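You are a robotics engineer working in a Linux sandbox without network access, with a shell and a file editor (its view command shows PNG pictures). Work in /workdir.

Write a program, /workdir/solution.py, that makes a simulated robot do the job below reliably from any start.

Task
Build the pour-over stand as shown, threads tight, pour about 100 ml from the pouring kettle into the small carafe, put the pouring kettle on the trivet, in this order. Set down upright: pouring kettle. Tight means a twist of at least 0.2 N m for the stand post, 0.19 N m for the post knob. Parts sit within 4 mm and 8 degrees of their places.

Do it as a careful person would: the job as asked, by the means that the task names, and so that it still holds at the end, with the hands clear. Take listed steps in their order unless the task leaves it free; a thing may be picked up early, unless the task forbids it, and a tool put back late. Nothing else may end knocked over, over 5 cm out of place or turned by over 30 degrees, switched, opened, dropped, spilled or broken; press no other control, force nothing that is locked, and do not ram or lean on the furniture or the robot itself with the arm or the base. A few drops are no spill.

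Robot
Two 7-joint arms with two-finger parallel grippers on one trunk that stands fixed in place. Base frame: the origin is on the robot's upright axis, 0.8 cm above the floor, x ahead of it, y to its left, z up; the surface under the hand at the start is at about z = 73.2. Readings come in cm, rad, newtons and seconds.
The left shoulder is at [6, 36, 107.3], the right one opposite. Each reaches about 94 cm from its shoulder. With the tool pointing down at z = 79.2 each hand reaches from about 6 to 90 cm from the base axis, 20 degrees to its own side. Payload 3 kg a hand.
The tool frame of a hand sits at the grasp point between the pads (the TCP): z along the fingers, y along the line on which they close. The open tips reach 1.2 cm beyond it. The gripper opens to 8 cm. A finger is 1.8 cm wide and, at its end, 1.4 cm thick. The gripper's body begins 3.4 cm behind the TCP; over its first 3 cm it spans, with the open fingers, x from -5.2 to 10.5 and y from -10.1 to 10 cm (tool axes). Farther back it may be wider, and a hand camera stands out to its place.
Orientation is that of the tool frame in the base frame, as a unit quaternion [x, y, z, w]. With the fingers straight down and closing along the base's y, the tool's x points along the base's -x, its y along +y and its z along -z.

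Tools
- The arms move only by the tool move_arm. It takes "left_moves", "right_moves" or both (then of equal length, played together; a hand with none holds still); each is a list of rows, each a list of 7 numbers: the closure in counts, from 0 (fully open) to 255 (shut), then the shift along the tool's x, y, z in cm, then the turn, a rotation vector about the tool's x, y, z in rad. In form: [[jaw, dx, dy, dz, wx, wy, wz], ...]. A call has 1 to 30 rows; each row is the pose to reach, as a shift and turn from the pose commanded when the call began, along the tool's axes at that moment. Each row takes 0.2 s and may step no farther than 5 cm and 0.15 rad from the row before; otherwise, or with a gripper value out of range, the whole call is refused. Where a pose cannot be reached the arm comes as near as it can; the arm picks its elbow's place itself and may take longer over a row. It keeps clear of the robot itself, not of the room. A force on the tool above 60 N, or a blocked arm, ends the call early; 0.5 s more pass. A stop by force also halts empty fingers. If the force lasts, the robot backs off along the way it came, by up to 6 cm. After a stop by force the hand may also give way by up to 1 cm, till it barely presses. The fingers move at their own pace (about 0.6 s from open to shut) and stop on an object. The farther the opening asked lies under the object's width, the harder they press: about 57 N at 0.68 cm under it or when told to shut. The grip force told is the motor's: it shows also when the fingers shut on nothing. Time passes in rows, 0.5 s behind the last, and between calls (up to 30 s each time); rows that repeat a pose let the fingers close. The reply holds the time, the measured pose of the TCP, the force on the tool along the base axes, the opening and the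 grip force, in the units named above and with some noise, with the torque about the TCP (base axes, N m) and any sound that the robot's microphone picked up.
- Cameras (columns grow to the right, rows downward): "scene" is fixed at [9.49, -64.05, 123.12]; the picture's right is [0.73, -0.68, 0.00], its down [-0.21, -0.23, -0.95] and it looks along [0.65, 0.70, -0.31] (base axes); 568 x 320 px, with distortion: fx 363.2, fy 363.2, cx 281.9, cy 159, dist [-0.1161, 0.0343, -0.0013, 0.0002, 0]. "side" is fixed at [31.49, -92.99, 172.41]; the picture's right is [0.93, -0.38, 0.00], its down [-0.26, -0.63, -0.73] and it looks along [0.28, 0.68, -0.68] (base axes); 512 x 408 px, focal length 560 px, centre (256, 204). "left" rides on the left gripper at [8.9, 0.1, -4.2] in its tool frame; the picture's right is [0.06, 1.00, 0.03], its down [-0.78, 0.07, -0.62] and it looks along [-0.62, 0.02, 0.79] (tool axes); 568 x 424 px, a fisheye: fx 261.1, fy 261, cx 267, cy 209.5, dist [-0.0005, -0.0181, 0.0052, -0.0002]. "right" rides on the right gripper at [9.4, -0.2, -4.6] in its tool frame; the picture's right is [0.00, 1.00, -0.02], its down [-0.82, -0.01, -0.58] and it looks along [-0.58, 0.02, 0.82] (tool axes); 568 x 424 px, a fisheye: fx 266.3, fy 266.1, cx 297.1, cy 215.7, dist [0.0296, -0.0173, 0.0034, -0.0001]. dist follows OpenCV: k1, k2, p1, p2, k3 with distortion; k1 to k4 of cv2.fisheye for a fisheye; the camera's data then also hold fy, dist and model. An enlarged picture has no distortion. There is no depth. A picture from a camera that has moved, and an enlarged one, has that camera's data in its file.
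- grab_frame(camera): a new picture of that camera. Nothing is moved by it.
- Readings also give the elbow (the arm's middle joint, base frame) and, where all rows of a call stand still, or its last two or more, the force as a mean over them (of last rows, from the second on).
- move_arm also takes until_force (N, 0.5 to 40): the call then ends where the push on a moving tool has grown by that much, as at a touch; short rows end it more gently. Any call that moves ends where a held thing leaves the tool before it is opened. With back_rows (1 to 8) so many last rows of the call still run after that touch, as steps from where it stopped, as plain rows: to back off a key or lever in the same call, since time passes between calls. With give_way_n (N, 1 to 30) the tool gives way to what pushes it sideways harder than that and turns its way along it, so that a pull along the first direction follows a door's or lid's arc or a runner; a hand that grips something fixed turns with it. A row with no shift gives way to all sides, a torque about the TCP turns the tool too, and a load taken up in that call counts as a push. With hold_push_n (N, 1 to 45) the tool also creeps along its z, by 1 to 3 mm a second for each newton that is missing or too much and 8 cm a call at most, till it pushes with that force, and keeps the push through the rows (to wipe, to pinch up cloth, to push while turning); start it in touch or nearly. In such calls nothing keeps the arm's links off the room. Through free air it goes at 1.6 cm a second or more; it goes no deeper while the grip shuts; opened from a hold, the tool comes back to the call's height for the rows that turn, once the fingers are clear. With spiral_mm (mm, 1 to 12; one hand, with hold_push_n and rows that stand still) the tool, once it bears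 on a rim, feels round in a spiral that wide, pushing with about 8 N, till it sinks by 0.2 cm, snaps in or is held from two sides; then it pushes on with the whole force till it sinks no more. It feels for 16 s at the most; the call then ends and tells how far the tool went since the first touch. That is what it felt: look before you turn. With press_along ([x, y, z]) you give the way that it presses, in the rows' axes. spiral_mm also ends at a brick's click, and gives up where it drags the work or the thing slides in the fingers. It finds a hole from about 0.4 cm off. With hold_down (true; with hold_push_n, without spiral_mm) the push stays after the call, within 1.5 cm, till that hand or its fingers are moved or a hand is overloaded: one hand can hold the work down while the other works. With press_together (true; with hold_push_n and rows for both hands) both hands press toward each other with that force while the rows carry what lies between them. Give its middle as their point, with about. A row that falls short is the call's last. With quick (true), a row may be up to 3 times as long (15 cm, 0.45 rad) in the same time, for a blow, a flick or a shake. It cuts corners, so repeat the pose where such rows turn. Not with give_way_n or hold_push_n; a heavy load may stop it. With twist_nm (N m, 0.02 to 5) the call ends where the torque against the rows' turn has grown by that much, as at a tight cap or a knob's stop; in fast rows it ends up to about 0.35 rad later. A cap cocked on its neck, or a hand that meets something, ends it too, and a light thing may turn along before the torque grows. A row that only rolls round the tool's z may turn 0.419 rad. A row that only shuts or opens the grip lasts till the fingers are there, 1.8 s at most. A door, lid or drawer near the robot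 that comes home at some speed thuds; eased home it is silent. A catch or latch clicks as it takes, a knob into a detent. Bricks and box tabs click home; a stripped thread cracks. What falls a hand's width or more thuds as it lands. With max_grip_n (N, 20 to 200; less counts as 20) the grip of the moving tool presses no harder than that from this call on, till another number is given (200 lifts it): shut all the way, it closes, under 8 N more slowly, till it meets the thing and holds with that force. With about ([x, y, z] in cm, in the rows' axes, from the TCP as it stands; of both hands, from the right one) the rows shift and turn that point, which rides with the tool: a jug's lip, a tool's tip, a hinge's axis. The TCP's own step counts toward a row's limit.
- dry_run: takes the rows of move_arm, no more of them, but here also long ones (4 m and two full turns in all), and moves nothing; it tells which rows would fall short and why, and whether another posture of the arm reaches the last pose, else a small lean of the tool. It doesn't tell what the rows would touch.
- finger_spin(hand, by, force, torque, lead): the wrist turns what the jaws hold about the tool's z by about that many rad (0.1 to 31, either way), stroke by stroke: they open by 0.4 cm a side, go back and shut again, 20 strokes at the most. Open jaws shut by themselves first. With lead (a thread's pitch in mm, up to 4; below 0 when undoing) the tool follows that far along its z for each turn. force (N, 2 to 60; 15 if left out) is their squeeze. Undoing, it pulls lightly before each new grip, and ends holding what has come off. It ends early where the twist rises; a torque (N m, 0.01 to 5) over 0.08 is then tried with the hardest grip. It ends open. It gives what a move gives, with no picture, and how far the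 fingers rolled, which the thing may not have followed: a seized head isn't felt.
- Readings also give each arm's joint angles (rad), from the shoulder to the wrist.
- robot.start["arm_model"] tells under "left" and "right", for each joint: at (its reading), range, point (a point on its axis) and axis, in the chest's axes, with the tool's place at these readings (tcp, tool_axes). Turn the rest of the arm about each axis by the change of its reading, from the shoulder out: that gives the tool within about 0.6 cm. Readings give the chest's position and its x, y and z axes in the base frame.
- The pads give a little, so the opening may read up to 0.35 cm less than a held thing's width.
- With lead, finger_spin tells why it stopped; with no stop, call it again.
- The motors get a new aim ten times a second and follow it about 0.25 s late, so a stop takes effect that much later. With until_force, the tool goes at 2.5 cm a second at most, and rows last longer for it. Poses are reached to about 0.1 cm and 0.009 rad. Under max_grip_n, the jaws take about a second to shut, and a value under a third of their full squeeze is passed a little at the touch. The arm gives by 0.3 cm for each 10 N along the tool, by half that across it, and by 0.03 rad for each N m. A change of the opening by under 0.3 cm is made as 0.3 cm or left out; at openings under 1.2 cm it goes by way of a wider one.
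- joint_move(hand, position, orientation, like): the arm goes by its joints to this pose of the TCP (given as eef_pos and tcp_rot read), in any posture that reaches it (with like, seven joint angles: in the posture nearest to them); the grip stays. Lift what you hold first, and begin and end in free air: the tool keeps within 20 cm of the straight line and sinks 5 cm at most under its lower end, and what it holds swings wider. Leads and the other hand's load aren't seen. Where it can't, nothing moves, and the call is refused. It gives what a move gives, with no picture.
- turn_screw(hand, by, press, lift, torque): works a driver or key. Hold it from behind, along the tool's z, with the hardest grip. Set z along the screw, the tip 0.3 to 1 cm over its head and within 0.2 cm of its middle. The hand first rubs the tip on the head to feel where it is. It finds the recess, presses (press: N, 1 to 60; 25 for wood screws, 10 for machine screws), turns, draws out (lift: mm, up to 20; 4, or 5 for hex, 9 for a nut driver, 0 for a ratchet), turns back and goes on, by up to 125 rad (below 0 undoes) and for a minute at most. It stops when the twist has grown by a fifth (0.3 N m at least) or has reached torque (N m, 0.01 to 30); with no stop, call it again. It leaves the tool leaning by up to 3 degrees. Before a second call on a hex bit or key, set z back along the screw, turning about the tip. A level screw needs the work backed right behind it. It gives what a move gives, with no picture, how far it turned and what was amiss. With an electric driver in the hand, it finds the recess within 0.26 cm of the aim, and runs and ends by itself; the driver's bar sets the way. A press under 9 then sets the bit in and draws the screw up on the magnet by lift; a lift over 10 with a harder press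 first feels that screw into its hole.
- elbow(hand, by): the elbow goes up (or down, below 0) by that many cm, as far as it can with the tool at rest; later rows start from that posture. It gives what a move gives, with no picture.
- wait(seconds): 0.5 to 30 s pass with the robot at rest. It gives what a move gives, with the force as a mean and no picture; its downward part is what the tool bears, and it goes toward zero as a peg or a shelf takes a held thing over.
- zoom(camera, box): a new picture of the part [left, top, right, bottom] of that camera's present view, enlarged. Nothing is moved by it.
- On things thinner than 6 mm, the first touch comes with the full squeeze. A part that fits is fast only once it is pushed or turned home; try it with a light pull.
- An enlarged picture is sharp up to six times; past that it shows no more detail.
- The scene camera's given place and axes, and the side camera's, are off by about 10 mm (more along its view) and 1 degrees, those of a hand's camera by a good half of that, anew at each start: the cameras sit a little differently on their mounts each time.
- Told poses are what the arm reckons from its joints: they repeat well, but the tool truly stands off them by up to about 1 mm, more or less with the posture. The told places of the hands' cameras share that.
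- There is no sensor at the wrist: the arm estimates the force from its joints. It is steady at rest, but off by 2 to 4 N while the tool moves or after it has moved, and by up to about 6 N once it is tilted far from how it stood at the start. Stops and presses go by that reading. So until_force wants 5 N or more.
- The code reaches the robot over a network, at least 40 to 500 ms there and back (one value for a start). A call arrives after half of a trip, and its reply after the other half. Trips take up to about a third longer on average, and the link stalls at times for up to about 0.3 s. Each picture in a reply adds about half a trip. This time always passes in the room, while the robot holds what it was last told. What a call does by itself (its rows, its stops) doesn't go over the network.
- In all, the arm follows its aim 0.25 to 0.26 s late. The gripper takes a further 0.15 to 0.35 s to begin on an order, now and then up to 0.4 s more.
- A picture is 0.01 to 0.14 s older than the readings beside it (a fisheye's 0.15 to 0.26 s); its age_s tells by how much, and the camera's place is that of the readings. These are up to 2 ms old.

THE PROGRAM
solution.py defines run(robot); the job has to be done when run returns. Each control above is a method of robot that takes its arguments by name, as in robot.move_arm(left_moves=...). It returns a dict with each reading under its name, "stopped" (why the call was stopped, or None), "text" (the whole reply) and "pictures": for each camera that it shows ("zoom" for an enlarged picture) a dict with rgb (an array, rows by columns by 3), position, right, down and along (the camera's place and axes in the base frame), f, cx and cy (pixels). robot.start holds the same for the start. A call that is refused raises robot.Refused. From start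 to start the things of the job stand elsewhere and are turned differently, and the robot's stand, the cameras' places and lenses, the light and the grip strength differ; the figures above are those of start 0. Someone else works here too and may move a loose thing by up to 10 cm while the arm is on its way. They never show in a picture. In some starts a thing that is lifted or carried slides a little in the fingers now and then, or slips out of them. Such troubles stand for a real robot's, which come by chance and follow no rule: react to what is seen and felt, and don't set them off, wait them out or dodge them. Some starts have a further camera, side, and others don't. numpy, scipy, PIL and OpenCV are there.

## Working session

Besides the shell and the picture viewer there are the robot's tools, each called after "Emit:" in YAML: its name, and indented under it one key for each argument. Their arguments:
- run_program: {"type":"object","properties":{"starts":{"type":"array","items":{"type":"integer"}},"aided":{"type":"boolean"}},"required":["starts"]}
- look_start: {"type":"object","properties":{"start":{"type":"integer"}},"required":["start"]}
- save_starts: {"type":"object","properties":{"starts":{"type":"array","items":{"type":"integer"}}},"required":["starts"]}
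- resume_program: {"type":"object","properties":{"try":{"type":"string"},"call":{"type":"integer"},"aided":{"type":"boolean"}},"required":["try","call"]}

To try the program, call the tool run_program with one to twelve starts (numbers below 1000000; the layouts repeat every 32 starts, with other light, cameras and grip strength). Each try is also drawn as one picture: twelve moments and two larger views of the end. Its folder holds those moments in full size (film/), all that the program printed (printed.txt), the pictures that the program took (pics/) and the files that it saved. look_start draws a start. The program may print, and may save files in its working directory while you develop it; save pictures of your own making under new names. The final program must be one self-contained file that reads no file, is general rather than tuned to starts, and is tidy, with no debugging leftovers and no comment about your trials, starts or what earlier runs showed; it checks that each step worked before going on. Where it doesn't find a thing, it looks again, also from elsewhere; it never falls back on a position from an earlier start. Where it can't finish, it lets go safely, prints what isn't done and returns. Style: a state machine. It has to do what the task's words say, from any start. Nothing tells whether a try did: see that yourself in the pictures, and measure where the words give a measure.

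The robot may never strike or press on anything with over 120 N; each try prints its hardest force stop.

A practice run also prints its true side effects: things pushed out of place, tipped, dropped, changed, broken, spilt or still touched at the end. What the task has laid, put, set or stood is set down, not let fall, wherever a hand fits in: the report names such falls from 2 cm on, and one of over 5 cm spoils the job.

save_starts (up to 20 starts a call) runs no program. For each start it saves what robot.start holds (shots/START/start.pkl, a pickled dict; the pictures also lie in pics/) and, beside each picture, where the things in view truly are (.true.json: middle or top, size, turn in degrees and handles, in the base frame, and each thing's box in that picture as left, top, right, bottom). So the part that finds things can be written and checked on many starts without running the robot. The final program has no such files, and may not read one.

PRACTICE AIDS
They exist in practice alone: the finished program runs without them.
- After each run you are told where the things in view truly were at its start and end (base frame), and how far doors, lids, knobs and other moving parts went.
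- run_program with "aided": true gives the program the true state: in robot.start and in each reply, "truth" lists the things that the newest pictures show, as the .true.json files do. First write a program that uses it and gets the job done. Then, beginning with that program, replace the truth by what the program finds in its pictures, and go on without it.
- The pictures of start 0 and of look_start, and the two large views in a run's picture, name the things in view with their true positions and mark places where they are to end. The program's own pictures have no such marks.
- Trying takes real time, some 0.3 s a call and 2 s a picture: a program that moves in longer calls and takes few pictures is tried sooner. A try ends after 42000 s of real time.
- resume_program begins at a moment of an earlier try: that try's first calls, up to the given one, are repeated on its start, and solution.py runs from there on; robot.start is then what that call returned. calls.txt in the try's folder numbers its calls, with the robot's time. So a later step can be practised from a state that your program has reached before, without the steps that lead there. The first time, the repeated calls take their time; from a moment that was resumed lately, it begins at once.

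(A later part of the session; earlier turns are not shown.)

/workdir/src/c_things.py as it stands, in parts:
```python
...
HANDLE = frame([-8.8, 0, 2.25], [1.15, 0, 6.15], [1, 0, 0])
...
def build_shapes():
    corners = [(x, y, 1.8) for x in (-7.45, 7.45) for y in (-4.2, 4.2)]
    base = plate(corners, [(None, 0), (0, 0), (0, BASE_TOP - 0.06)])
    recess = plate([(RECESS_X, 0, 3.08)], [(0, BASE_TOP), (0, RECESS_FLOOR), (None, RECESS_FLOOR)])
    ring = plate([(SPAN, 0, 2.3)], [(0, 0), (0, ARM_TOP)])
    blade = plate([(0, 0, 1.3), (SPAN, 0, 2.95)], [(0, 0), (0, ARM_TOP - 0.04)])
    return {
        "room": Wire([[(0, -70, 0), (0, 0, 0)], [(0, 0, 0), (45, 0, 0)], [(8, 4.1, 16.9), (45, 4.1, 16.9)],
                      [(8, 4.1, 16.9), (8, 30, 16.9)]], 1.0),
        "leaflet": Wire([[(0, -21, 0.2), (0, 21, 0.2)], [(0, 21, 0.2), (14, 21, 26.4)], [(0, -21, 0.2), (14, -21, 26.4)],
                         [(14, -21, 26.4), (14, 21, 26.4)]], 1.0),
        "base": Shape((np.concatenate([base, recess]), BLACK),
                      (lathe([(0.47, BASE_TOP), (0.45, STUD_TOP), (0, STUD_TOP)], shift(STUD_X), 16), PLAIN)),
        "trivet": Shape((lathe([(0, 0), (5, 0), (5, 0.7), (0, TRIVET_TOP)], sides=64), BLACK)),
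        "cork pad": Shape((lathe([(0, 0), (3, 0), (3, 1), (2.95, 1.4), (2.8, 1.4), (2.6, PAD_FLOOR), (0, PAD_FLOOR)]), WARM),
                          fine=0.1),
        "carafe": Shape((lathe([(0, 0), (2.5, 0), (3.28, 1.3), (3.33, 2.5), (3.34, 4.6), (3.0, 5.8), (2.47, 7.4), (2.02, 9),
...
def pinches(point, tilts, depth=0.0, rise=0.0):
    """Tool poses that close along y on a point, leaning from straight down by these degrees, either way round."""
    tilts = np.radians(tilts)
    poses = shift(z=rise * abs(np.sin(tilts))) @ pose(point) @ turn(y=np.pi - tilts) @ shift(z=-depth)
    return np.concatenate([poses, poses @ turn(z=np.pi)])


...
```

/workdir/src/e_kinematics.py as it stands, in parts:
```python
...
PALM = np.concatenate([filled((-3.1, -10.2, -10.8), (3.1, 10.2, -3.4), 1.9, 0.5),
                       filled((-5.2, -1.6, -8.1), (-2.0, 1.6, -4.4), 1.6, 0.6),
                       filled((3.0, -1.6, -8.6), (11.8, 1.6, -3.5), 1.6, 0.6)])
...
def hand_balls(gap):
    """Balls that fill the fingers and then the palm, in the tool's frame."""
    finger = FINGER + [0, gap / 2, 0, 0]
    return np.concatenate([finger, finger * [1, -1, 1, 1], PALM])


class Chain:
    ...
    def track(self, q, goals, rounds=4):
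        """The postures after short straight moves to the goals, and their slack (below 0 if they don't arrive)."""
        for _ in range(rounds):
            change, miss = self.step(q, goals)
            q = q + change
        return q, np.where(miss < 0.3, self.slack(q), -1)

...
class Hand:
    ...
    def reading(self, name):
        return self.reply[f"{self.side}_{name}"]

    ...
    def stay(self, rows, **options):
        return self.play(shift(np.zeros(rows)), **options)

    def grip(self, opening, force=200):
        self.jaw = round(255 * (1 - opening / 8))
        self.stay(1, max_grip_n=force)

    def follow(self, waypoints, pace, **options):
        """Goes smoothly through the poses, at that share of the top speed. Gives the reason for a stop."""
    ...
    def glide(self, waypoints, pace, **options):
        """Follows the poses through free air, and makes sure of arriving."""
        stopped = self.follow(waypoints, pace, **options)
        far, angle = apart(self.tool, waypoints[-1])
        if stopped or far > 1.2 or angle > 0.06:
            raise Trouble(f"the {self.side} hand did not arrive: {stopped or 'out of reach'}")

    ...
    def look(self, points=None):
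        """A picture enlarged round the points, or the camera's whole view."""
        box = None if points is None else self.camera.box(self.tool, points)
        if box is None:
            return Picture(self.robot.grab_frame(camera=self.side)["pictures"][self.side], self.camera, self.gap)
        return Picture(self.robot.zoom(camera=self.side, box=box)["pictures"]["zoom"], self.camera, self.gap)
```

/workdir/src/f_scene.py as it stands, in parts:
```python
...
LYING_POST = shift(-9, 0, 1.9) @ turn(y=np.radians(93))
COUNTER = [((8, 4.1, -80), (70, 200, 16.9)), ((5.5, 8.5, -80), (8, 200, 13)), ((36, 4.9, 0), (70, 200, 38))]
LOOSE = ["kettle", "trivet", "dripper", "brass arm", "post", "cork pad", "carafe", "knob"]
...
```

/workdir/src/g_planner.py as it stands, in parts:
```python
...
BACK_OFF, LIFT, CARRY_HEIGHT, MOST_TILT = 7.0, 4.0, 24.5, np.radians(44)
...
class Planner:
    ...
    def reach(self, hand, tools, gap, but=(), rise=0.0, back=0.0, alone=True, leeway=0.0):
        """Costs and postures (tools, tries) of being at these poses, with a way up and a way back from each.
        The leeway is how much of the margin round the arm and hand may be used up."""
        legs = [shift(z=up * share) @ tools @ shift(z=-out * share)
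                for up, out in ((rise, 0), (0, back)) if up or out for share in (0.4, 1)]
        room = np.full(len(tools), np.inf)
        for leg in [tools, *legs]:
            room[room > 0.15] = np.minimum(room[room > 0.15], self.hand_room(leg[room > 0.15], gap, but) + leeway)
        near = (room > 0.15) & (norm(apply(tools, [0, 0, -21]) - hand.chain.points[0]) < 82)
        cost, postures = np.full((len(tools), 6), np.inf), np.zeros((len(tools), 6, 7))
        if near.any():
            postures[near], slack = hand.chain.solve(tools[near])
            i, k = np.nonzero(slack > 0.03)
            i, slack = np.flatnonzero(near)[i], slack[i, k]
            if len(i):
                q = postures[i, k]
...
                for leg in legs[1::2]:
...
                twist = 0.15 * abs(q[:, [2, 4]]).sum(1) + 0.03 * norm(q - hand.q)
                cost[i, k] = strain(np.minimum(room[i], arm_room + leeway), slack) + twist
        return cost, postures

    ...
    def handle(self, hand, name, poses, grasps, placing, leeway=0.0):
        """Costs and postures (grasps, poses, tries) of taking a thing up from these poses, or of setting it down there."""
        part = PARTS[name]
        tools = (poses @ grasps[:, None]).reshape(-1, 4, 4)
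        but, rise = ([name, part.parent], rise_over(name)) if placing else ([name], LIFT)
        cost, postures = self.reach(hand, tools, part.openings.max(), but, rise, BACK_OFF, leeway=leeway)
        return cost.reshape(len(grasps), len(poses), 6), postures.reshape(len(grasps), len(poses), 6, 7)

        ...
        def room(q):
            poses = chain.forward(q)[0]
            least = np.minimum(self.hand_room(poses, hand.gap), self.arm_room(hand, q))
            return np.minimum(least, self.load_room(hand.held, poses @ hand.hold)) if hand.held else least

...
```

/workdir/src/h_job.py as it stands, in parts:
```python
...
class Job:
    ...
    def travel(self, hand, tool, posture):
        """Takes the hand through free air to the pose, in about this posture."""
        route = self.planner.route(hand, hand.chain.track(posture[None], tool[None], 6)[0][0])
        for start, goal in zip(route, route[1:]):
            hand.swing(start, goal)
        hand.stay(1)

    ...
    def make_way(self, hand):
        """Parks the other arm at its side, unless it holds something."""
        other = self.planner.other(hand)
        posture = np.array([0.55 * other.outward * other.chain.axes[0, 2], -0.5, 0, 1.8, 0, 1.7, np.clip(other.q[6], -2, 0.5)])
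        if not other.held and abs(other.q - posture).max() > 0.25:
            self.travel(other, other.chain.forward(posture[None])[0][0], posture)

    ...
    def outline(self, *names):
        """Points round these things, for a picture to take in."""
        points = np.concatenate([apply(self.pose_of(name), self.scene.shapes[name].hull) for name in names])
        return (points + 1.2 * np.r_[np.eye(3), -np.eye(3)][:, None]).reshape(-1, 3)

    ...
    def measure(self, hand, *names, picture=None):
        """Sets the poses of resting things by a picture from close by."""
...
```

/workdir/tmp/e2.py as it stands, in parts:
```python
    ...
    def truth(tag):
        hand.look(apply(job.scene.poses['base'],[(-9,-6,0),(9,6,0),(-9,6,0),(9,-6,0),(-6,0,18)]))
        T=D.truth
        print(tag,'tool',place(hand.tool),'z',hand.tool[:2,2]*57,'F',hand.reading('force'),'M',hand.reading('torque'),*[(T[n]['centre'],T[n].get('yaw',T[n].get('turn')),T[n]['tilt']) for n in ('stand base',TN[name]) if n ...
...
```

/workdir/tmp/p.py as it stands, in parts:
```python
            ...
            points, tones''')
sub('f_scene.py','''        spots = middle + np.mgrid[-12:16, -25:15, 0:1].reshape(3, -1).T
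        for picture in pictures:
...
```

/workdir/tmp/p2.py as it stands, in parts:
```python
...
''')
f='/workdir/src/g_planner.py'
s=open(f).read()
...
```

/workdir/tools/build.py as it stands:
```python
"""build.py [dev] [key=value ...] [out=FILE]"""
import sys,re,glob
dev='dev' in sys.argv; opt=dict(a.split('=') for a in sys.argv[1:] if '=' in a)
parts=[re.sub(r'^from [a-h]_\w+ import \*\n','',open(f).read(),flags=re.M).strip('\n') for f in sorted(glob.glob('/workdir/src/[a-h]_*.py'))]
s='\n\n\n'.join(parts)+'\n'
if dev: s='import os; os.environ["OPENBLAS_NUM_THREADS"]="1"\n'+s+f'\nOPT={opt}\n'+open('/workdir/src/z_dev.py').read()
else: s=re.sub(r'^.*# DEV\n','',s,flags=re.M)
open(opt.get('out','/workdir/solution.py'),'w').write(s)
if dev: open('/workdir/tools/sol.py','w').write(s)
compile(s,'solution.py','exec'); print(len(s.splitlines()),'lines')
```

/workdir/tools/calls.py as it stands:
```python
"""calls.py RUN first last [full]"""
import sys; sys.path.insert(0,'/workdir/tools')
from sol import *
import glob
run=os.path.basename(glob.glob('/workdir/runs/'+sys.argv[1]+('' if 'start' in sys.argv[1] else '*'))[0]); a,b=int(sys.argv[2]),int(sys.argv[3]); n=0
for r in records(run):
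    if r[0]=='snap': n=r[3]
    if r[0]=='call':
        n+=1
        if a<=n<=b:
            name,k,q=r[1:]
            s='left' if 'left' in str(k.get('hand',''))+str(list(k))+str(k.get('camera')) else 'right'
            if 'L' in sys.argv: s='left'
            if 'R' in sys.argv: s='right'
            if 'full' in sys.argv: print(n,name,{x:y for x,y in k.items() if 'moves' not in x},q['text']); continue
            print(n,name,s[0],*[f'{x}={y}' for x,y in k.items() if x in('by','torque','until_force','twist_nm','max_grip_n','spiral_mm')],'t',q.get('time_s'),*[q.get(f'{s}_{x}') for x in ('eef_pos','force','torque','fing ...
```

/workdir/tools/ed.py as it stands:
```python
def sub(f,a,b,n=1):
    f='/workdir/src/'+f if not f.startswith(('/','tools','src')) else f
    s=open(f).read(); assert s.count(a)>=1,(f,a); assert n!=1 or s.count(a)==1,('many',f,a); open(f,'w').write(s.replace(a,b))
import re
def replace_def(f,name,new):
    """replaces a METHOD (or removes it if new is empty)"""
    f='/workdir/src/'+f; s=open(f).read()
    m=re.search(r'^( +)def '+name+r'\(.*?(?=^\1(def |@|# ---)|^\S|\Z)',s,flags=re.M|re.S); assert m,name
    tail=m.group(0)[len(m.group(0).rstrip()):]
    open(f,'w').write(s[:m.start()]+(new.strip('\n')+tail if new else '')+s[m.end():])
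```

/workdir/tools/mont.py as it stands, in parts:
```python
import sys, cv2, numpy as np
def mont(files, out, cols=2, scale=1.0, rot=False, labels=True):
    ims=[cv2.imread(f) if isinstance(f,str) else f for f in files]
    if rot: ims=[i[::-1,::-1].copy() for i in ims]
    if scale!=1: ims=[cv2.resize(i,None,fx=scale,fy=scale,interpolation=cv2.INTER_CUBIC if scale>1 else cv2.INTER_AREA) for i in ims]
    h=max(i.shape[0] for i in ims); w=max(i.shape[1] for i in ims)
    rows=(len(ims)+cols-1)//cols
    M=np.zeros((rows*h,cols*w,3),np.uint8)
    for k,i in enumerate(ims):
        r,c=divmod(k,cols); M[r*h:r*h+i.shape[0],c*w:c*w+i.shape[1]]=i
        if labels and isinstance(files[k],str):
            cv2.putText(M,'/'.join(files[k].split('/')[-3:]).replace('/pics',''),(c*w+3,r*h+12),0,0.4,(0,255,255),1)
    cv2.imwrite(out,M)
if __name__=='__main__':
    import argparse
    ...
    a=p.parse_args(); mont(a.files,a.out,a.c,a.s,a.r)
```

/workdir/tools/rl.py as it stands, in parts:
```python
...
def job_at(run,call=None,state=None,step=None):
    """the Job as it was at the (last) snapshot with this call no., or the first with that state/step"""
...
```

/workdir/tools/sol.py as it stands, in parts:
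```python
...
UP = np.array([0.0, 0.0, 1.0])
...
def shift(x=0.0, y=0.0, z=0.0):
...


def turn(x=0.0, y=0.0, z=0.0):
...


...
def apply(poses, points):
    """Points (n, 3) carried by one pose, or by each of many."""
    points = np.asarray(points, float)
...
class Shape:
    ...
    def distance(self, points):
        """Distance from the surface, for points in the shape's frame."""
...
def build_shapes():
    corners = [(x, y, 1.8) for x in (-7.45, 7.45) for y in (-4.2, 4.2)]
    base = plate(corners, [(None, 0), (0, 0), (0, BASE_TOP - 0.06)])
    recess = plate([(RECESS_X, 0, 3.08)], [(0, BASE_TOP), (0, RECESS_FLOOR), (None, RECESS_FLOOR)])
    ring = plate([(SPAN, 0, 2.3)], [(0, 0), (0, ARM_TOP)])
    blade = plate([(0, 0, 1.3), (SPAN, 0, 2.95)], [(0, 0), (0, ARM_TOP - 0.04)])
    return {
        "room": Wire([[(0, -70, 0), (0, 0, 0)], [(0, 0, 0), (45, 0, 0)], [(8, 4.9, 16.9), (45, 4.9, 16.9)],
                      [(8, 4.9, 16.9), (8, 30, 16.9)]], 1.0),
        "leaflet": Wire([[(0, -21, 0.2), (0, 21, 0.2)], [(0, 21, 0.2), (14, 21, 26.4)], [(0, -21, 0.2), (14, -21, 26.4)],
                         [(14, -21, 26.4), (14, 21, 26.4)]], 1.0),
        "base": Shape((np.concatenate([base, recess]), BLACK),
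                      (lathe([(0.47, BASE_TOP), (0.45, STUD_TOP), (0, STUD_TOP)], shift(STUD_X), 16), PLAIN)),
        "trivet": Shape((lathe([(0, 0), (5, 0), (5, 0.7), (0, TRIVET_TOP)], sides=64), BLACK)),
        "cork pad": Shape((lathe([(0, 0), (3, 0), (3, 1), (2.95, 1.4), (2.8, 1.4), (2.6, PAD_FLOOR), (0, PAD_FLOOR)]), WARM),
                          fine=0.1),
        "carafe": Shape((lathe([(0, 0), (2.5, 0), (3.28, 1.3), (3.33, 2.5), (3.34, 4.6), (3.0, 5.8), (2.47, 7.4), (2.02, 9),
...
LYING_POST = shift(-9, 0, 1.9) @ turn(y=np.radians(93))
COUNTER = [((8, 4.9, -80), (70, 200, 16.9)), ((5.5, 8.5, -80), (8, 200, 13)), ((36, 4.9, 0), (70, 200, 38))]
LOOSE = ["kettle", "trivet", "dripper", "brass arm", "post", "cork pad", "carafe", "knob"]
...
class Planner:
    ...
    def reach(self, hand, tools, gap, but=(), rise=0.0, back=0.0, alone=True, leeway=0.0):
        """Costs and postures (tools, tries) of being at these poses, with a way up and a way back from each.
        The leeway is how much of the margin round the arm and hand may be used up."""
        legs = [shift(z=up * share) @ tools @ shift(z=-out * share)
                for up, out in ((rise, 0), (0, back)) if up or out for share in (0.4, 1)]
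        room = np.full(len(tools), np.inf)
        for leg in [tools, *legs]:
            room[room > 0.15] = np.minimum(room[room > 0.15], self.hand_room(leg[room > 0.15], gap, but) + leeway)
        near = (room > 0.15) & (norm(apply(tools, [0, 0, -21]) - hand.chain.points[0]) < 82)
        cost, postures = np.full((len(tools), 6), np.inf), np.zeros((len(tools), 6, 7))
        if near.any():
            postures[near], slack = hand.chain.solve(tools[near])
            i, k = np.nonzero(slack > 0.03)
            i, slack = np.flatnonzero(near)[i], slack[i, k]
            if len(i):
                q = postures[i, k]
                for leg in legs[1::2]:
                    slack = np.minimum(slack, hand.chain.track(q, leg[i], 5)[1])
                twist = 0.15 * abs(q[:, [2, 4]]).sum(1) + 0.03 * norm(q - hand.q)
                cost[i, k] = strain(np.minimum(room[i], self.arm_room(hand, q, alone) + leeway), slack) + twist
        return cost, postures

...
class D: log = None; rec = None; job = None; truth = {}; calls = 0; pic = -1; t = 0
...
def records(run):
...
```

```bash
cd /workdir && PYTHONPATH=tools python - <<'E'
from ed import *
sub('c_things.py','''[(8, 4.9, 16.9), (45, 4.9, 16.9)],
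                      [(8, 4.9, 16.9), (8, 30, 16.9)]]''','''[(8, 4.1, 16.9), (45, 4.1, 16.9)],
                      [(8, 4.1, 16.9), (8, 30, 16.9)]]''')
sub('f_scene.py','((8, 4.9, -80), (70, 200, 16.9))','((8, 4.1, -80), (70, 200, 16.9))')
sub('g_planner.py','''                q = postures[i, k]
                for leg in legs[1::2]:
                    slack = np.minimum(slack, hand.chain.track(q, leg[i], 5)[1])
''','''                q = postures[i, k]
                arm_room = self.arm_room(hand, q, alone)
                for leg in legs[1::2]:
                    then, its_slack = hand.chain.track(q, leg[i], 5)
                    slack, arm_room = np.minimum(slack, its_slack), np.minimum(arm_room, self.arm_room(hand, then, alone))
''')
sub('g_planner.py','np.minimum(room[i], self.arm_room(hand, q, alone) + leeway)','np.minimum(room[i], arm_room + leeway)')
E
grep -v "^ *measure\|twist\|stroke" runs/047_start14/log.txt | cut -c1-170 | sed -n '/^PICK ..water/,$p' | head -70
```

```text
PICK ['water'] right  call 478 t 964.1 cpu 55 cost 2.2
CARRY ['water'] right  call 490 t 991.8 cpu 56 cost 2.2
    hold p140 kettle by=[ 0.01 -0.02  0.15] rot=[  0.08 -15.17  -0.36] like=0.75 k=5 err=[0.21 0.48 0.68]
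POUR ['water'] right  call 493 t 1002.0 cpu 56 cost 2.2
    hold p143 kettle by=[-0.07 -0.06 -0.04] rot=[-0.53 -5.88  0.03] like=0.42 k=6 err=[0.03 3.24 4.64]
    pour p144 tilt=5.73 poured=0.0 ml=50.78 wet=False merit=0.14
    hold p145 kettle by=[-0.01 -0.    0.01] rot=[-0.07 -0.43 -0.23] like=0.42 k=0 err=[0.   3.22 4.57]
    pour p146 tilt=8.02 poured=51.89 ml=51.89 wet=False merit=0.24
    hold p147 kettle by=[-0.03  0.01  0.  ] rot=[-0.07 -0.11 -0.08] like=0.38 k=0 err=[0.07 3.4  4.48]
    pour p148 tilt=8.02 poured=51.89 ml=51.89 wet=False merit=0.21
    hold p149 kettle by=[ 0.01 -0.03 -0.01] rot=[-0.06  0.44 -0.36] like=0.36 k=0 err=[0.03 3.4  4.58]
    pour p150 tilt=8.02 poured=0.0 ml=51.89 wet=False merit=0.2
    hold p151 kettle by=[ 0.01 -0.03 -0.01] rot=[-0.04  0.39 -0.34] like=0.37 k=0 err=[0.03 3.39 4.57]
    pour p152 tilt=10.31 poured=51.89 ml=51.89 wet=False merit=0.22
    hold p153 kettle by=[ 0.48 -0.01  0.  ] rot=[-0.01  0.22 -0.21] like=0.37 k=10 err=[0.06 3.79 4.8 ]
    pour p154 tilt=10.31 poured=0.0 ml=50.78 wet=False merit=0.2
    hold p155 kettle by=[ 0.34 -0.02 -0.16] rot=[-0.03 -0.1  -0.26] like=0.41 k=4 err=[0.05 3.81 5.16]
    pour p156 tilt=12.61 poured=49.68 ml=49.68 wet=False merit=0.2
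    hold p157 kettle by=[ 0.4  -0.02 -0.19] rot=[-0.12  1.32 -0.24] like=0.34 k=4 err=[0.06 4.21 5.56]
    pour p158 tilt=12.61 poured=0.0 ml=51.89 wet=False merit=0.18
    hold p159 kettle by=[ 0.34 -0.02 -0.23] rot=[-0.06  0.74  0.3 ] like=0.38 k=4 err=[0.08 4.3  6.07]
    pour p160 tilt=14.9 poured=50.78 ml=50.78 wet=False merit=0.21
    hold p161 kettle by=[0.01 0.   0.03] rot=[-0.13  5.8   0.15] like=0.36 k=7 err=[0.07 4.77 6.7 ]
    pour p162 tilt=14.9 poured=50.78 ml=50.78 wet=False merit=0.21
    hold p163 kettle by=[0.   0.01 0.01] rot=[-0.03  6.1  -0.13] like=0.32 k=7 err=[0.05 5.66 7.07]
    pour p164 tilt=14.9 poured=0.0 ml=50.78 wet=False merit=0.2
    hold p165 kettle by=[ 0.02 -0.02  0.  ] rot=[-0.09  6.59 -0.03] like=0.34 k=7 err=[0.16 6.57 7.33]
    pour p166 tilt=17.19 poured=0.0 ml=50.78 wet=False merit=0.2
    hold p167 kettle by=[0.   0.01 0.03] rot=[ -0.03 -14.54  -0.04] like=0.38 k=5 err=[-0.    6.81  4.25]
    pour p168 tilt=19.48 poured=50.78 ml=50.78 wet=False merit=0.21
    hold p169 kettle by=[-0.02 -0.    0.01] rot=[  0.01 -14.68   0.16] like=0.35 k=5 err=[-0.    4.83  3.58]
    pour p170 tilt=19.48 poured=0.0 ml=50.78 wet=False merit=0.2
    hold p171 kettle by=[-0.01 -0.    0.02] rot=[  0.02 -15.24  -0.21] like=0.39 k=5 err=[0.04 2.66 2.6 ]
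    pour p172 tilt=21.77 poured=50.78 ml=50.78 wet=False merit=0.22
    hold p173 kettle by=[-0.01 -0.01  0.01] rot=[ -0.08 -15.03  -0.03] like=0.39 k=5 err=[0.01 1.43 1.56]
    pour p174 tilt=21.77 poured=51.89 ml=51.89 wet=False merit=0.21
    hold p175 kettle by=[-0.03  0.   -0.01] rot=[ -0.14 -15.2   -0.11] like=0.39 k=5 err=[0.13 1.4  1.64]
    pour p176 tilt=21.77 poured=22.19 ml=22.19 wet=False merit=0.24
    hold p177 kettle by=[ 0.   -0.   -0.01] rot=[ -0.15 -14.89  -0.27] like=0.47 k=5 err=[0.18 0.39 1.34]
    pour p178 tilt=21.77 poured=0.0 ml=93.14 wet=False merit=0.15
    hold p179 kettle by=[-0.95  0.03 -0.59] rot=[-0.05 -0.94  0.88] like=0.76 k=3 err=[-0.17  0.27  1.92]
    ! move_arm  stopped in row 5 (right hand): the held thing left the tool; the commanded pose is now the measured one {'heard': 'thud'}
Trouble in POUR: the right hand did not arrive: stopped in row 5 (right hand): the held thing left the tool; the commanded pose is now the measured one
RECOVER ['water'] right  call 571 t 1131.5 cpu 61 cost 2.2
SEARCH ['water'] right  call 574 t 1145.6 cpu 61 cost 2.2
    search p181 kettle merit=[0.3  0.27]
    search p182 kettle merit=[0.28 0.28 0.23]
    search p183 kettle merit=[0.33 0.3  0.3 ]
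    search p184 kettle merit=[0.38 0.35 0.35]
    search p185 kettle merit=[0.4  0.39 0.38]
Trouble in SEARCH: not found: kettle
RECOVER ['water'] right  call 603 t 1196.0 cpu 69 cost 1.5
SEARCH ['water'] right  call 604 t 1199.8 cpu 69 cost 1.5
    search p187 kettle merit=[]
    search p188 kettle merit=[]
    search p189 kettle merit=[0.33 0.28 0.26]
    search p190 kettle merit=[0.41 0.33 0.32]
    search p191 kettle merit=[0.37 0.36 0.34]
Trouble in SEARCH: not found: kettle
RECOVER ['water'] right  call 630 t 1242.3 cpu 78 cost 1.5
SEARCH ['water'] right  call 631 t 1246.4 cpu 78 cost 1.5
    search p193 kettle merit=[]
    search p194 kettle merit=[]
    search p195 kettle merit=[0.32 0.25]
    search p196 kettle merit=[0.41 0.33 0.32]
    search p197 kettle merit=[0.38 0.36 0.35]
Trouble in SEARCH: not found: kettle
RECOVER ['water'] right  call 657 t 1289.8 cpu 85 cost 1.5
SEARCH ['water'] right  call 658 t 1293.2 cpu 85 cost 1.5
    search p199 kettle merit=[]
```

```bash
cd /workdir/tools && python calls.py 047_start14 486 496 R | cut -c1-150; python - <<'E'
from rl import *
for r in records('047_start14'):
    if r[0]=='pic' and 138<=r[3]<=146:
        t=r[2]['truth'].get('pouring kettle'); print(r[3], r[2]['state'], t and {k:v for k,v in t.items() if k in('centre','yaw','tilt')}, 'tool z',r[2]['tool'][:3,2])
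job=job_at('047:14',state='CARRY',step='water'); print(job.grasp)
import glob
for d in sorted(glob.glob('/workdir/runs/04[67]_*')):
    run=os.path.basename(d); out=[]; st=None;gf=None
    for r in records(run):
        if r[0]=='snap': st=(r[2]['state'],r[2]['job']['todo'][:1]); side=['left','right'][r[2]['hand']]; g=r[2]['job']['grasp']
        if r[0]=='call' and st==('CARRY',['water']) and side+'_grasp_force' in r[3] and gf is None: gf=(r[3][side+'_grasp_force'],r[3][side+'_finger_gap'],r[3][side+'_force'],r[3][side+'_torque'],g[:3,3].round(1),g[:3,2].round(2))
        if r[0]=='pic' and r[2]['held']=='kettle' and 'pouring kettle' in r[2]['truth'] and len(out)<3: out.append(r[2]['truth']['pouring kettle']['tilt'])
    print(run,out,gf)
E
python rl.py 047:14 139,140,141,143 4 0.5
```

```text
486 grab_frame r t None None None None None 
487 zoom r t None None None None None 
488 move_arm r until_force=8 t 987.5 [76.63, -41.53, 79.94] [-0.9, 0.0, -0.2] [-0.05, -0.27, -0.08] 4.35 
489 move_arm r max_grip_n=200.0 t 989.1 [76.63, -41.54, 79.94] [-1.2, 0.2, 0.6] [-0.08, -0.38, -0.06] 2.0 
490 move_arm r t 991.8 [76.62, -41.54, 83.93] [-0.5, 0.2, -3.2] [-0.28, 0.11, -0.12] 1.96 
491 zoom r t None None None None None 
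492 move_arm r t 997.4 [71.83, -41.09, 104.91] [0.6, 0.5, -4.7] [-0.09, 0.23, -0.12] 1.97 
493 move_arm r t 1002.0 [75.12, -24.05, 101.75] [0.7, 0.5, -2.9] [-0.43, 0.2, 0.07] 1.97 
494 move_arm r max_grip_n=200 t 1003.4 [75.12, -24.05, 101.76] [0.4, 0.6, -2.9] [-0.41, 0.17, 0.05] 1.97 
495 joint_move r t 1006.0 [75.16, -24.05, 101.8] [-0.3, 0.5, -3.4] [-0.28, -0.11, -0.1] 1.97 
496 joint_move r t 1008.5 [75.17, -24.06, 101.77] [-1.2, 0.6, -2.8] [0.0, 0.04, -0.04] 1.97 
138 PICK {'centre': [77.4, -33.1, 78.7], 'yaw': -95.0, 'tilt': 0} tool z [ 0.07  0.76 -0.65]
139 PICK {'centre': [77.4, -33.1, 78.7], 'yaw': -95.0, 'tilt': 0} tool z [ 0.07  0.76 -0.65]
140 CARRY {'centre': [77.1, -34.1, 79.6], 'yaw': -94.0, 'tilt': 21} tool z [ 0.07  0.77 -0.64]
141 POUR {'centre': [75.1, -18.9, 94.7], 'yaw': -89.0, 'tilt': 44} tool z [ 0.01  0.91 -0.42]
142 POUR {'centre': [75.1, -18.9, 94.7], 'yaw': -89.0, 'tilt': 44} tool z [ 0.01  0.91 -0.42]
143 POUR {'centre': [75.1, -18.9, 94.7], 'yaw': -89.0, 'tilt': 44} tool z [ 0.01  0.91 -0.42]
144 POUR {'centre': [75.5, -18.9, 94.8], 'yaw': -89.0, 'tilt': 45} tool z [-0.01  0.91 -0.42]
145 POUR {'centre': [75.5, -18.9, 94.8], 'yaw': -89.0, 'tilt': 45} tool z [-0.01  0.91 -0.42]
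146 POUR {'centre': [75.5, -19.1, 95.3], 'yaw': -88.0, 'tilt': 46} tool z [-0.01  0.9  -0.44]
[[ 0.64  0.    0.77 -8.  ]
 [ 0.   -1.    0.    0.  ]
 [ 0.77  0.   -0.64  6.5 ]
 [ 0.    0.    0.    1.  ]]
046_start0 [0, 1, 1] (57.0, 1.98, [0.7, -1.0, -5.8], [-0.16, 0.4, -0.02], array([-8. , -0.1,  7.3]), array([ 0.41,  0.31, -0.86]))
046_start1 [0, 1, 1] (43.9, 2.0, [-1.4, -2.0, -1.9], [0.0, 0.21, 0.02], array([-8. ,  0.2,  7.3]), array([ 0.2 , -0.54, -0.82]))
046_start2 [0, 0, 0] (36.2, 2.01, [-2.0, -1.9, -5.0], [0.42, -0.13, 0.09], array([-8. , -0.1,  7.3]), array([ 0.41,  0.31, -0.86]))
046_start4 [0, 0, 0] (54.9, 2.0, [0.7, -1.6, -3.8], [-0.08, -0.25, 0.15], array([-8. ,  0.2,  7.3]), array([ 0.2 , -0.54, -0.82]))
046_start5 [] None
046_start6 [] None
046_start8 [0, 0, 0] (49.9, 1.99, [0.6, -1.3, -3.8], [-0.15, -0.26, 0.07], array([-8. ,  0. ,  7.4]), array([ 0.5 ,  0.  , -0.87]))
046_start9 [0, 1, 1] (63.6, 2.0, [1.1, -0.6, -3.6], [0.22, 0.51, 0.17], array([-7.9,  0. ,  7.4]), array([ 0.05, -0.12, -0.99]))
047_start10 [0, 0, 0] (50.2, 1.98, [-2.1, 1.2, -5.6], [-0.19, 0.03, -0.08], array([-8. ,  0. ,  6.5]), array([ 0.77,  0.  , -0.64]))
047_start11 [0, 0, 0] (67.0, 2.0, [2.3, 0.2, -7.3], [0.06, 0.31, -0.13], array([-8. ,  0. ,  6.5]), array([ 0.77,  0.  , -0.64]))
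047_start12 [] None
047_start13 [] None
047_start14 [21, 44, 44] (34.3, 1.97, [0.6, 0.5, -4.7], [-0.09, 0.23, -0.12], array([-8. ,  0. ,  6.5]), array([ 0.77,  0.  , -0.64]))
047_start15 [] None
047_start3 [0, 0, 0] (35.2, 2.0, [2.7, -3.2, -3.6], [0.62, 0.07, 0.43], array([-8. , -0.2,  7.3]), array([ 0.2 ,  0.54, -0.82]))
047_start5 [0, 0, 0] (57.2, 2.0, [-1.8, 0.2, -1.1], [-0.02, -0.42, -0.1], array([-7.9,  0. ,  7.4]), array([ 0.05, -0.12, -0.99]))
047_start6 [0, 1, 1] (61.0, 2.0, [0.1, -0.3, -3.3], [0.02, -0.17, 0.01], array([-7.9,  0. ,  7.4]), array([ 0.05, -0.12, -0.99]))
047_start7 [] None
047_start8 [0, 0, 0] (49.6, 1.98, [1.0, -1.1, -4.0], [0.03, -0.28, 0.04], array([-8. ,  0. ,  7.4]), array([ 0.5 ,  0.  , -0.87]))
```

View /workdir/tmp/a.png

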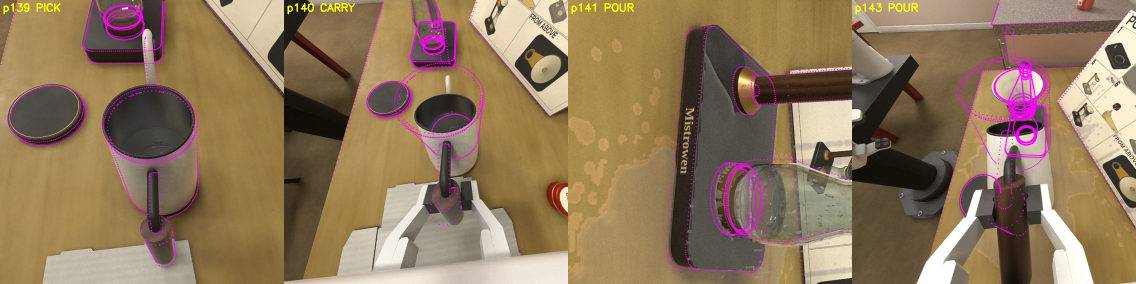

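```bash
cd /workdir && cat > tmp/exp_k.py <<'E'
def exp(job):
    sc=job.scene; h=job.hand; job.name='kettle'; job.width=2.0; job.make_way(h)
    def tilt():
        h.look(job.outline('kettle')); return D.truth['pouring kettle']['tilt']
    G={'a0 t60 old':pinches([-8.0,0,6.5],[50]),
       'a0 t45':HANDLE@pinches(4.6*UP,[45],0.25),
       'a0 t20':HANDLE@pinches(4.9*UP,[20],0.3)}
    for a in (0.5,1.0,1.2):
        for t,z in ((15,4.9),(40,4.9)):
            if a==0.5 and t==15: continue
            G[f'a{a} t{t}']=np.concatenate([HANDLE@turn(z=s*a)@pinches(z*UP,[t],0.3) for s in (-1,1)])
    for n,g in G.items():
        try:
            cost,post=job.planner.handle(h,'kettle',sc.poses['kettle'][None],g,False)
            b=hand_balls(4.0); own=(sc.shapes['kettle'].distance(apply(g,b[:,:3]))-b[:,3]).min(1)
            cost[own<-0.2]=np.inf
            if not np.isfinite(cost).any(): print(n,'no way',own); continue
            i,_,k=np.unravel_index(cost.argmin(),cost.shape)
            h.grip(4.0); job.travel(h,sc.poses['kettle']@g[i]@shift(z=-BACK_OFF),post[i,0,k]); job.measure(h,'kettle')
            out=h.tool; tool=sc.poses['kettle']@g[i]; h.follow([tool@shift(z=1.5-BACK_OFF),tool],0.12,until_force=8); res=[]
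            for f in (200,27,20):
                h.grip(0,f); h.stay(2); gf=h.reading('grasp_force'); h.glide([shift(z=2)@tool],0.2); h.stay(10); t=tilt(); res.append((gf,t,h.gap)); h.glide([tool],0.1); h.grip(3.4)
                if t>5: break
            print(n,'own %.1f'%own[i],res); h.grip(4.0); h.glide([out],0.2); job.measure(h,'kettle')
        except Trouble as e: print(n,e)
E
python tools/build.py dev resume=047_start14 exp=exp_k.py; sed -n 476,480p runs/047_start14/calls.txt | cut -c1-100
```

```text
1973 lines
476 960.7 s move_arm
477 964.1 s move_arm
478 964.5 s zoom
479 967.8 s joint_move
480 969.8 s joint_move
```

Emit:
resume_program:
  try: "047_start14"
  call: 477
  aided: true

```text
start 14: the program ran to its end; ended at 964 s after 0 calls; force stops 0; side effects: none; picture: runs/048_start14/film.png
truly, at the start (base frame, cm): cork pad middle [60.8, 10.4, 74.3], turned -88.0 degrees; small carafe middle [80.1, 25.2, 79.8], turned -1.0 degrees; brass arm middle [63.2, -2.1, 74.6], turned -110.0 degrees; cone dripper middle [82.3, 13.4, 77.2], turned -85.0 degrees; stand post middle [67.1, 27.4, 74.7], turned 139.0 degrees; post knob middle [59.9, 17.7, 74.6], turned -142.0 degrees; pouring kettle middle [77.4, -33.1, 78.7], turned -95.0 degrees; trivet top [63.0, -20.4, 74.4], turned 174.0 degrees; trivet middle [63.0, -20.4, 74.0], turned -96.0 degrees
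truly, at the end (base frame, cm): cork pad middle [75.1, -5.4, 75.7], turned -84.0 degrees; small carafe middle [75.3, -5.6, 82.3], turned -65.0 degrees; brass arm middle [75.8, -1.6, 91.1], turned -98.0 degrees; cone dripper middle [75.2, -5.4, 92.5], turned -80.0 degrees; stand post middle [76.5, 3.8, 84.4], turned 53.0 degrees; post knob middle [76.5, 3.8, 93.1], turned 157.0 degrees; pouring kettle middle [77.4, -33.1, 78.7], turned -95.0 degrees; trivet top [63.0, -20.4, 74.4], turned 174.0 degrees; stand base middle [75.6, -2.2, 75.1], turned -99.0 degrees; trivet middle [63.0, -20.4, 74.0], turned -96.0 degrees; pour-over stand leaflet middle [103.0, -8.9, 86.9], turned -75.0 degrees
truly, parts that move: sample box inner wall turns from 90 (shut) to 0 (open) degrees: -0 at the start, -0 to -0 on the way, -0 at the end; sample box wall top turns from 90 (shut) to 0 (open) degrees: -0 at the start, -0 to -0 on the way, -0 at the end; sample box front wall turns from 90 (shut) to 0 (open) degrees: -0 at the start, -0 to -0 on the way, -0 at the end; sample box left front ear turns from 90 (shut) to 0 (open) degrees: -0 at the start, -0 to -0 on the way, -0 at the end; sample box right front ear turns from 90 (shut) to 0 (open) degrees: -0 at the start, -0 to -0 on the way, -0 at the end; sample box right side turns from 90 (shut) to 0 (open) degrees: -0 at the start, -0 to -0 on the way, -0 at the end
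a0 t60 old no way [0.9 0.9]
a0 t45 no way [0.9 0.9]
a0 t20 no way [0.86 0.86]
a0.5 t40 no way [0.8  0.8  0.84 0.84]
a1.0 t15 no way [-0.49 -0.49 -0.49 -0.49]
a1.0 t40 no way [0.86 0.86 0.86 0.86]
a1.2 t15 no way [-1.19 -1.19 -1.19 -1.19]
a1.2 t40 no way [-0.16 -0.16 -0.25 -0.25]
poured 0 cpu 1
```

```bash
cd /workdir && sed -i "s/sc=job.scene; h=job.hand;/sc=job.scene; h=job.hand=job.hands[1];/" tmp/exp_k.py && python tools/build.py dev resume=047_start14 exp=exp_k.py
```

```text
1973 lines
```

Emit:
resume_program:
  try: "047_start14"
  call: 477
  aided: true

```text
start 14: the program ran to its end; ended at 1194 s after 122 calls; force stops 0; side effects: none; picture: runs/049_start14/film.png
truly, at the start (base frame, cm): cork pad middle [60.8, 10.4, 74.3], turned -88.0 degrees; small carafe middle [80.1, 25.2, 79.8], turned -1.0 degrees; brass arm middle [63.2, -2.1, 74.6], turned -110.0 degrees; cone dripper middle [82.3, 13.4, 77.2], turned -85.0 degrees; stand post middle [67.1, 27.4, 74.7], turned 139.0 degrees; post knob middle [59.9, 17.7, 74.6], turned -142.0 degrees; pouring kettle middle [77.4, -33.1, 78.7], turned -95.0 degrees; trivet top [63.0, -20.4, 74.4], turned 174.0 degrees; trivet middle [63.0, -20.4, 74.0], turned -96.0 degrees
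truly, at the end (base frame, cm): cork pad middle [75.1, -5.4, 75.7], turned -84.0 degrees; small carafe middle [75.3, -5.6, 82.3], turned -65.0 degrees; brass arm middle [75.8, -1.6, 91.1], turned -98.0 degrees; cone dripper middle [75.2, -5.4, 92.5], turned -80.0 degrees; stand post middle [76.5, 3.8, 84.4], turned 53.0 degrees; post knob middle [76.5, 3.8, 93.1], turned 157.0 degrees; pouring kettle middle [75.7, -32.9, 78.7], turned -86.0 degrees; trivet top [63.0, -20.4, 74.4], turned 174.0 degrees; sample box inner wall middle [71.5, -43.2, 73.8], turned to -0.0 degrees (shut 90.0, open 0.0); sample box wall top middle [71.4, -46.2, 73.8], turned to -0.0 degrees (shut 90.0, open 0.0); sample box front wall middle [71.2, -49.2, 73.8], turned to -0.0 degrees (shut 90.0, open 0.0); sample box left front ear middle [82.0, -49.8, 73.8], turned to -0.0 degrees (shut 90.0, open 0.0); sample box right front ear middle [60.4, -48.7, 73.8], turned to -0.0 degrees (shut 90.0, open 0.0); sample box middle [70.7, -59.5, 73.8], turned 177.0 degrees; sample box left side middle [81.5, -60.0, 73.8], turned to -0.0 degrees (shut 90.0, open 0.0); sample box right side middle [59.9, -59.0, 73.8], turned to -0.0 degrees (shut 90.0, open 0.0)
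truly, parts that move: sample box right side turns from 90 (shut) to 0 (open) degrees: -0 at the start, -0 to -0 on the way, -0 at the end; sample box right front ear turns from 90 (shut) to 0 (open) degrees: -0 at the start, -0 to -0 on the way, -0 at the end; sample box front wall turns from 90 (shut) to 0 (open) degrees: -0 at the start, -0 to -0 on the way, -0 at the end; sample box wall top turns from 90 (shut) to 0 (open) degrees: -0 at the start, -0 to -0 on the way, -0 at the end; sample box inner wall turns from 90 (shut) to 0 (open) degrees: -0 at the start, -0 to -0 on the way, -0 at the end; sample box left front ear turns from 90 (shut) to 0 (open) degrees: -0 at the start, -0 to -0 on the way, -0 at the end; sample box left side turns from 90 (shut) to 0 (open) degrees: -0 at the start, -0 to -0 on the way, -0 at the end
a0 t60 old own 0.9 [(34.4, 9, 1.97)]
a0 t45 own 0.9 [(34.0, 10, 1.97)]
a0 t20 own 0.9 [(34.1, 9, 2.0)]
a0.5 t40 own 0.8 [(34.8, 11, 1.97)]
a1.0 t15 no way [-0.49 -0.49 -0.49 -0.49]
a1.0 t40 own 0.9 [(34.3, 0, 1.99), (26.9, 1, 1.99), (20.5, 16, 1.99)]
a1.2 t15 no way [-1.19 -1.19 -1.19 -1.19]
a1.2 t40 own -0.2 [(34.0, 1, 2.0), (26.7, 1, 1.99), (20.4, 1, 1.99)]
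poured 0 cpu 3
```

```bash
cd /workdir; cd tools; python - <<'E'
from rl import *
S=build_shapes()['kettle']
for op in (3.7,):
  b=hand_balls(op)
  for z in (4.9,4.3):
    print('opening',op,'z',z,' tilt 20 30 40 55 70')
    for a in (0.75,0.9,1.0,1.1,1.2,1.3,1.45):
        g=HANDLE@turn(z=a)@pinches(z*UP,[20,30,40,55,70],0.3)
        d=(S.distance(apply(g,b[:,:3]))-b[:,3]); tab=(apply(g,b[:,:3])[...,2]-b[:,3]).min(1)
        print(a,d.min(1).round(1),'palm' if d[2].argmin()>=len(b)-len(PALM) else 'finger',tab.round(1))
E
grep -v "twist\|stroke" ../runs/047_start15/log.txt | cut -c1-170 | sed -n '/^PICK ..brass/,$p' | head -34;  python rl.py 047:15 64,65,66,69,71,72 3 0.6
```

```text
opening 3.7 z 4.9  tilt 20 30 40 55 70
0.75 [0.7 0.7 0.6 0.7 0.7 0.7 0.7 0.6 0.7 0.7] finger [ 5.7  5.7  4.   1.1 -1.6  5.7  5.7  5.7  5.7  4.6]
0.9 [0.  0.7 0.7 0.8 0.7 0.  0.7 0.7 0.8 0.7] finger [ 5.7  5.6  3.8  0.9 -1.8  5.7  5.6  5.6  5.6  4.5]
1.0 [-0.3  0.2  0.7  0.7  0.7 -0.3  0.2  0.7  0.7  0.7] finger [ 5.7  5.6  3.6  0.7 -1.9  5.7  5.6  5.6  5.6  4.4]
1.1 [-0.7 -0.2  0.3  0.7  0.7 -0.7 -0.2  0.3  0.7  0.7] palm [ 5.6  5.4  3.4  0.6 -2.   5.6  5.6  5.6  5.6  4.3]
1.2 [-1.1 -0.7 -0.2  0.7  0.7 -1.1 -0.7 -0.2  0.7  0.7] palm [ 5.6  5.2  3.2  0.4 -2.2  5.6  5.6  5.5  5.5  4.1]
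1.3 [-1.2 -1.2 -0.8  0.2  0.7 -1.2 -1.2 -0.8  0.2  0.7] palm [ 5.6  5.   3.   0.2 -2.3  5.6  5.5  5.5  5.5  4. ]
1.45 [-1.6 -1.4 -1.7 -1.   0.  -1.6 -1.4 -1.7 -1.   0. ] palm [ 5.6  4.7  2.7 -0.1 -2.5  5.6  5.5  5.5  5.5  3.8]
opening 3.7 z 4.3  tilt 20 30 40 55 70
0.75 [0.5 0.8 0.7 0.6 0.7 0.5 0.8 0.7 0.6 0.7] finger [ 5.2  5.1  3.4  0.5 -2.2  5.2  5.1  5.1  5.1  4. ]
0.9 [-0.3  0.6  0.6  0.7  0.7 -0.3  0.6  0.6  0.7  0.7] finger [ 5.1  5.1  3.2  0.3 -2.4  5.1  5.1  5.   5.   3.9]
1.0 [-0.7 -0.1  0.7  0.7  0.6 -0.7 -0.1  0.7  0.7  0.6] finger [ 5.1  5.   3.   0.1 -2.5  5.1  5.   5.   5.   3.8]
1.1 [-1.1 -0.6  0.1  0.7  0.7 -1.1 -0.6  0.1  0.7  0.7] palm [ 5.   4.8  2.8 -0.  -2.6  5.   5.   5.   5.   3.7]
1.2 [-1.7 -1.1 -0.4  0.7  0.7 -1.7 -1.1 -0.4  0.7  0.7] palm [ 5.   4.6  2.6 -0.2 -2.8  5.   5.   4.9  4.9  3.5]
1.3 [-1.8 -1.7 -1.   0.2  0.6 -1.8 -1.7 -1.   0.2  0.6] palm [ 5.   4.4  2.5 -0.4 -2.9  5.   5.   4.9  4.9  3.4]
1.45 [-1.7 -2.  -2.1 -1.  -0.2 -1.7 -2.  -2.1 -1.  -0.2] palm [ 5.   4.1  2.1 -0.7 -3.1  5.   4.9  4.9  4.9  3.2]
PICK ['brass arm'] left  call 192 t 398.6 cpu 32 cost 3.3
    measure p64 brass arm by=[-0.04  0.07 -0.  ] like=1.49 err=[-0.01 -0.08 -0.23]
CARRY ['brass arm'] left  call 201 t 417.9 cpu 33 cost 3.3
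    hold p65 brass arm by=[ 0.03 -0.03  0.01] rot=[-0.   14.13  0.17] like=0.84 k=8 err=[ 0.29 -0.25  0.51]
AIM ['brass arm'] left  call 207 t 427.1 cpu 35 cost 0.9
    hold p66 brass arm by=[-0.06 -0.01  0.34] rot=[ 0.06 -0.54  0.58] like=0.42 k=1 err=[ 0.74 -0.85  1.99]
    measure p68 base by=[ 0.02 -0.01  0.  ] like=1.4 err=[ 0.01 -0.02 -0.23]
    measure p68 post by=[-0.06 -0.19  0.  ] like=1.39 err=[ 0.04 -0.03 -0.18]
    hold p69 brass arm by=[ 0.02 -0.02 -0.  ] rot=[ 0.08 -0.11  0.2 ] like=0.42 k=0 err=[ 0.68 -0.83  2.  ]
    aim p69 miss=[-0.08  0.05]
    hold p70 brass arm by=[-0.2  -0.03  0.66] rot=[-0.01 -0.24  0.35] like=0.41 k=2 err=[ 0.6  -0.8   1.32]
    aim p70 miss=[-0.02 -0.03]
SEAT ['brass arm'] left  call 214 t 433.1 cpu 35 cost 0.9
    hold p71 brass arm by=[ 0.04  0.01 -0.04] rot=[ 0.11 -0.54  0.37] like=0.46 k=0 err=[ 0.64 -0.68  1.29]
    seat p71 high=2.44
    ! move_arm  stopped in row 3 (left hand): it sank and bears again, or is held from two sides; the commanded pose is now the measured one {}
    spiral p71 high=1.5 found=stopped in row 3 (left hand): it sank and bears again, or is held from two sides; the commanded pose is now the measured one
RELEASE ['brass arm'] left  call 217 t 443.4 cpu 36 cost 0.9
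CHECK ['brass arm'] left  call 219 t 448.2 cpu 36 cost 0.9
    measure p72 base by=[-0.08  0.37 -0.  ] like=1.25 err=[-0.03 -0.04 -0.23]
    check p72 brass arm off=[-0.01  0.    0.01] rot=[ 0.09  3.24 -3.74] like=0.41 err=[ 0.63 -0.15 -1.03]
Trouble in CHECK: the brass arm is not in its place
RECOVER ['brass arm'] left  call 220 t 448.2 cpu 36 cost 0.9
SEARCH ['brass arm'] left  call 221 t 449.8 cpu 36 cost 0.9
    search p74 brass arm merit=[0.58 0.48 0.32]
    search p75 brass arm merit=[0.62 0.45 0.43]
    search p76 brass arm merit=[0.63 0.54 0.47]
    search p77 brass arm merit=[0.62 0.58 0.52]
    search p78 brass arm merit=[0.57 0.54 0.53]
Trouble in SEARCH: not found: brass arm
RECOVER ['brass arm'] left  call 245 t 490.3 cpu 43 cost 1.7
SEARCH ['brass arm'] left  call 246 t 493.7 cpu 43 cost 1.7
    search p80 brass arm merit=[0.61 0.46 0.35]
    search p81 brass arm merit=[0.66 0.49 0.43]
```

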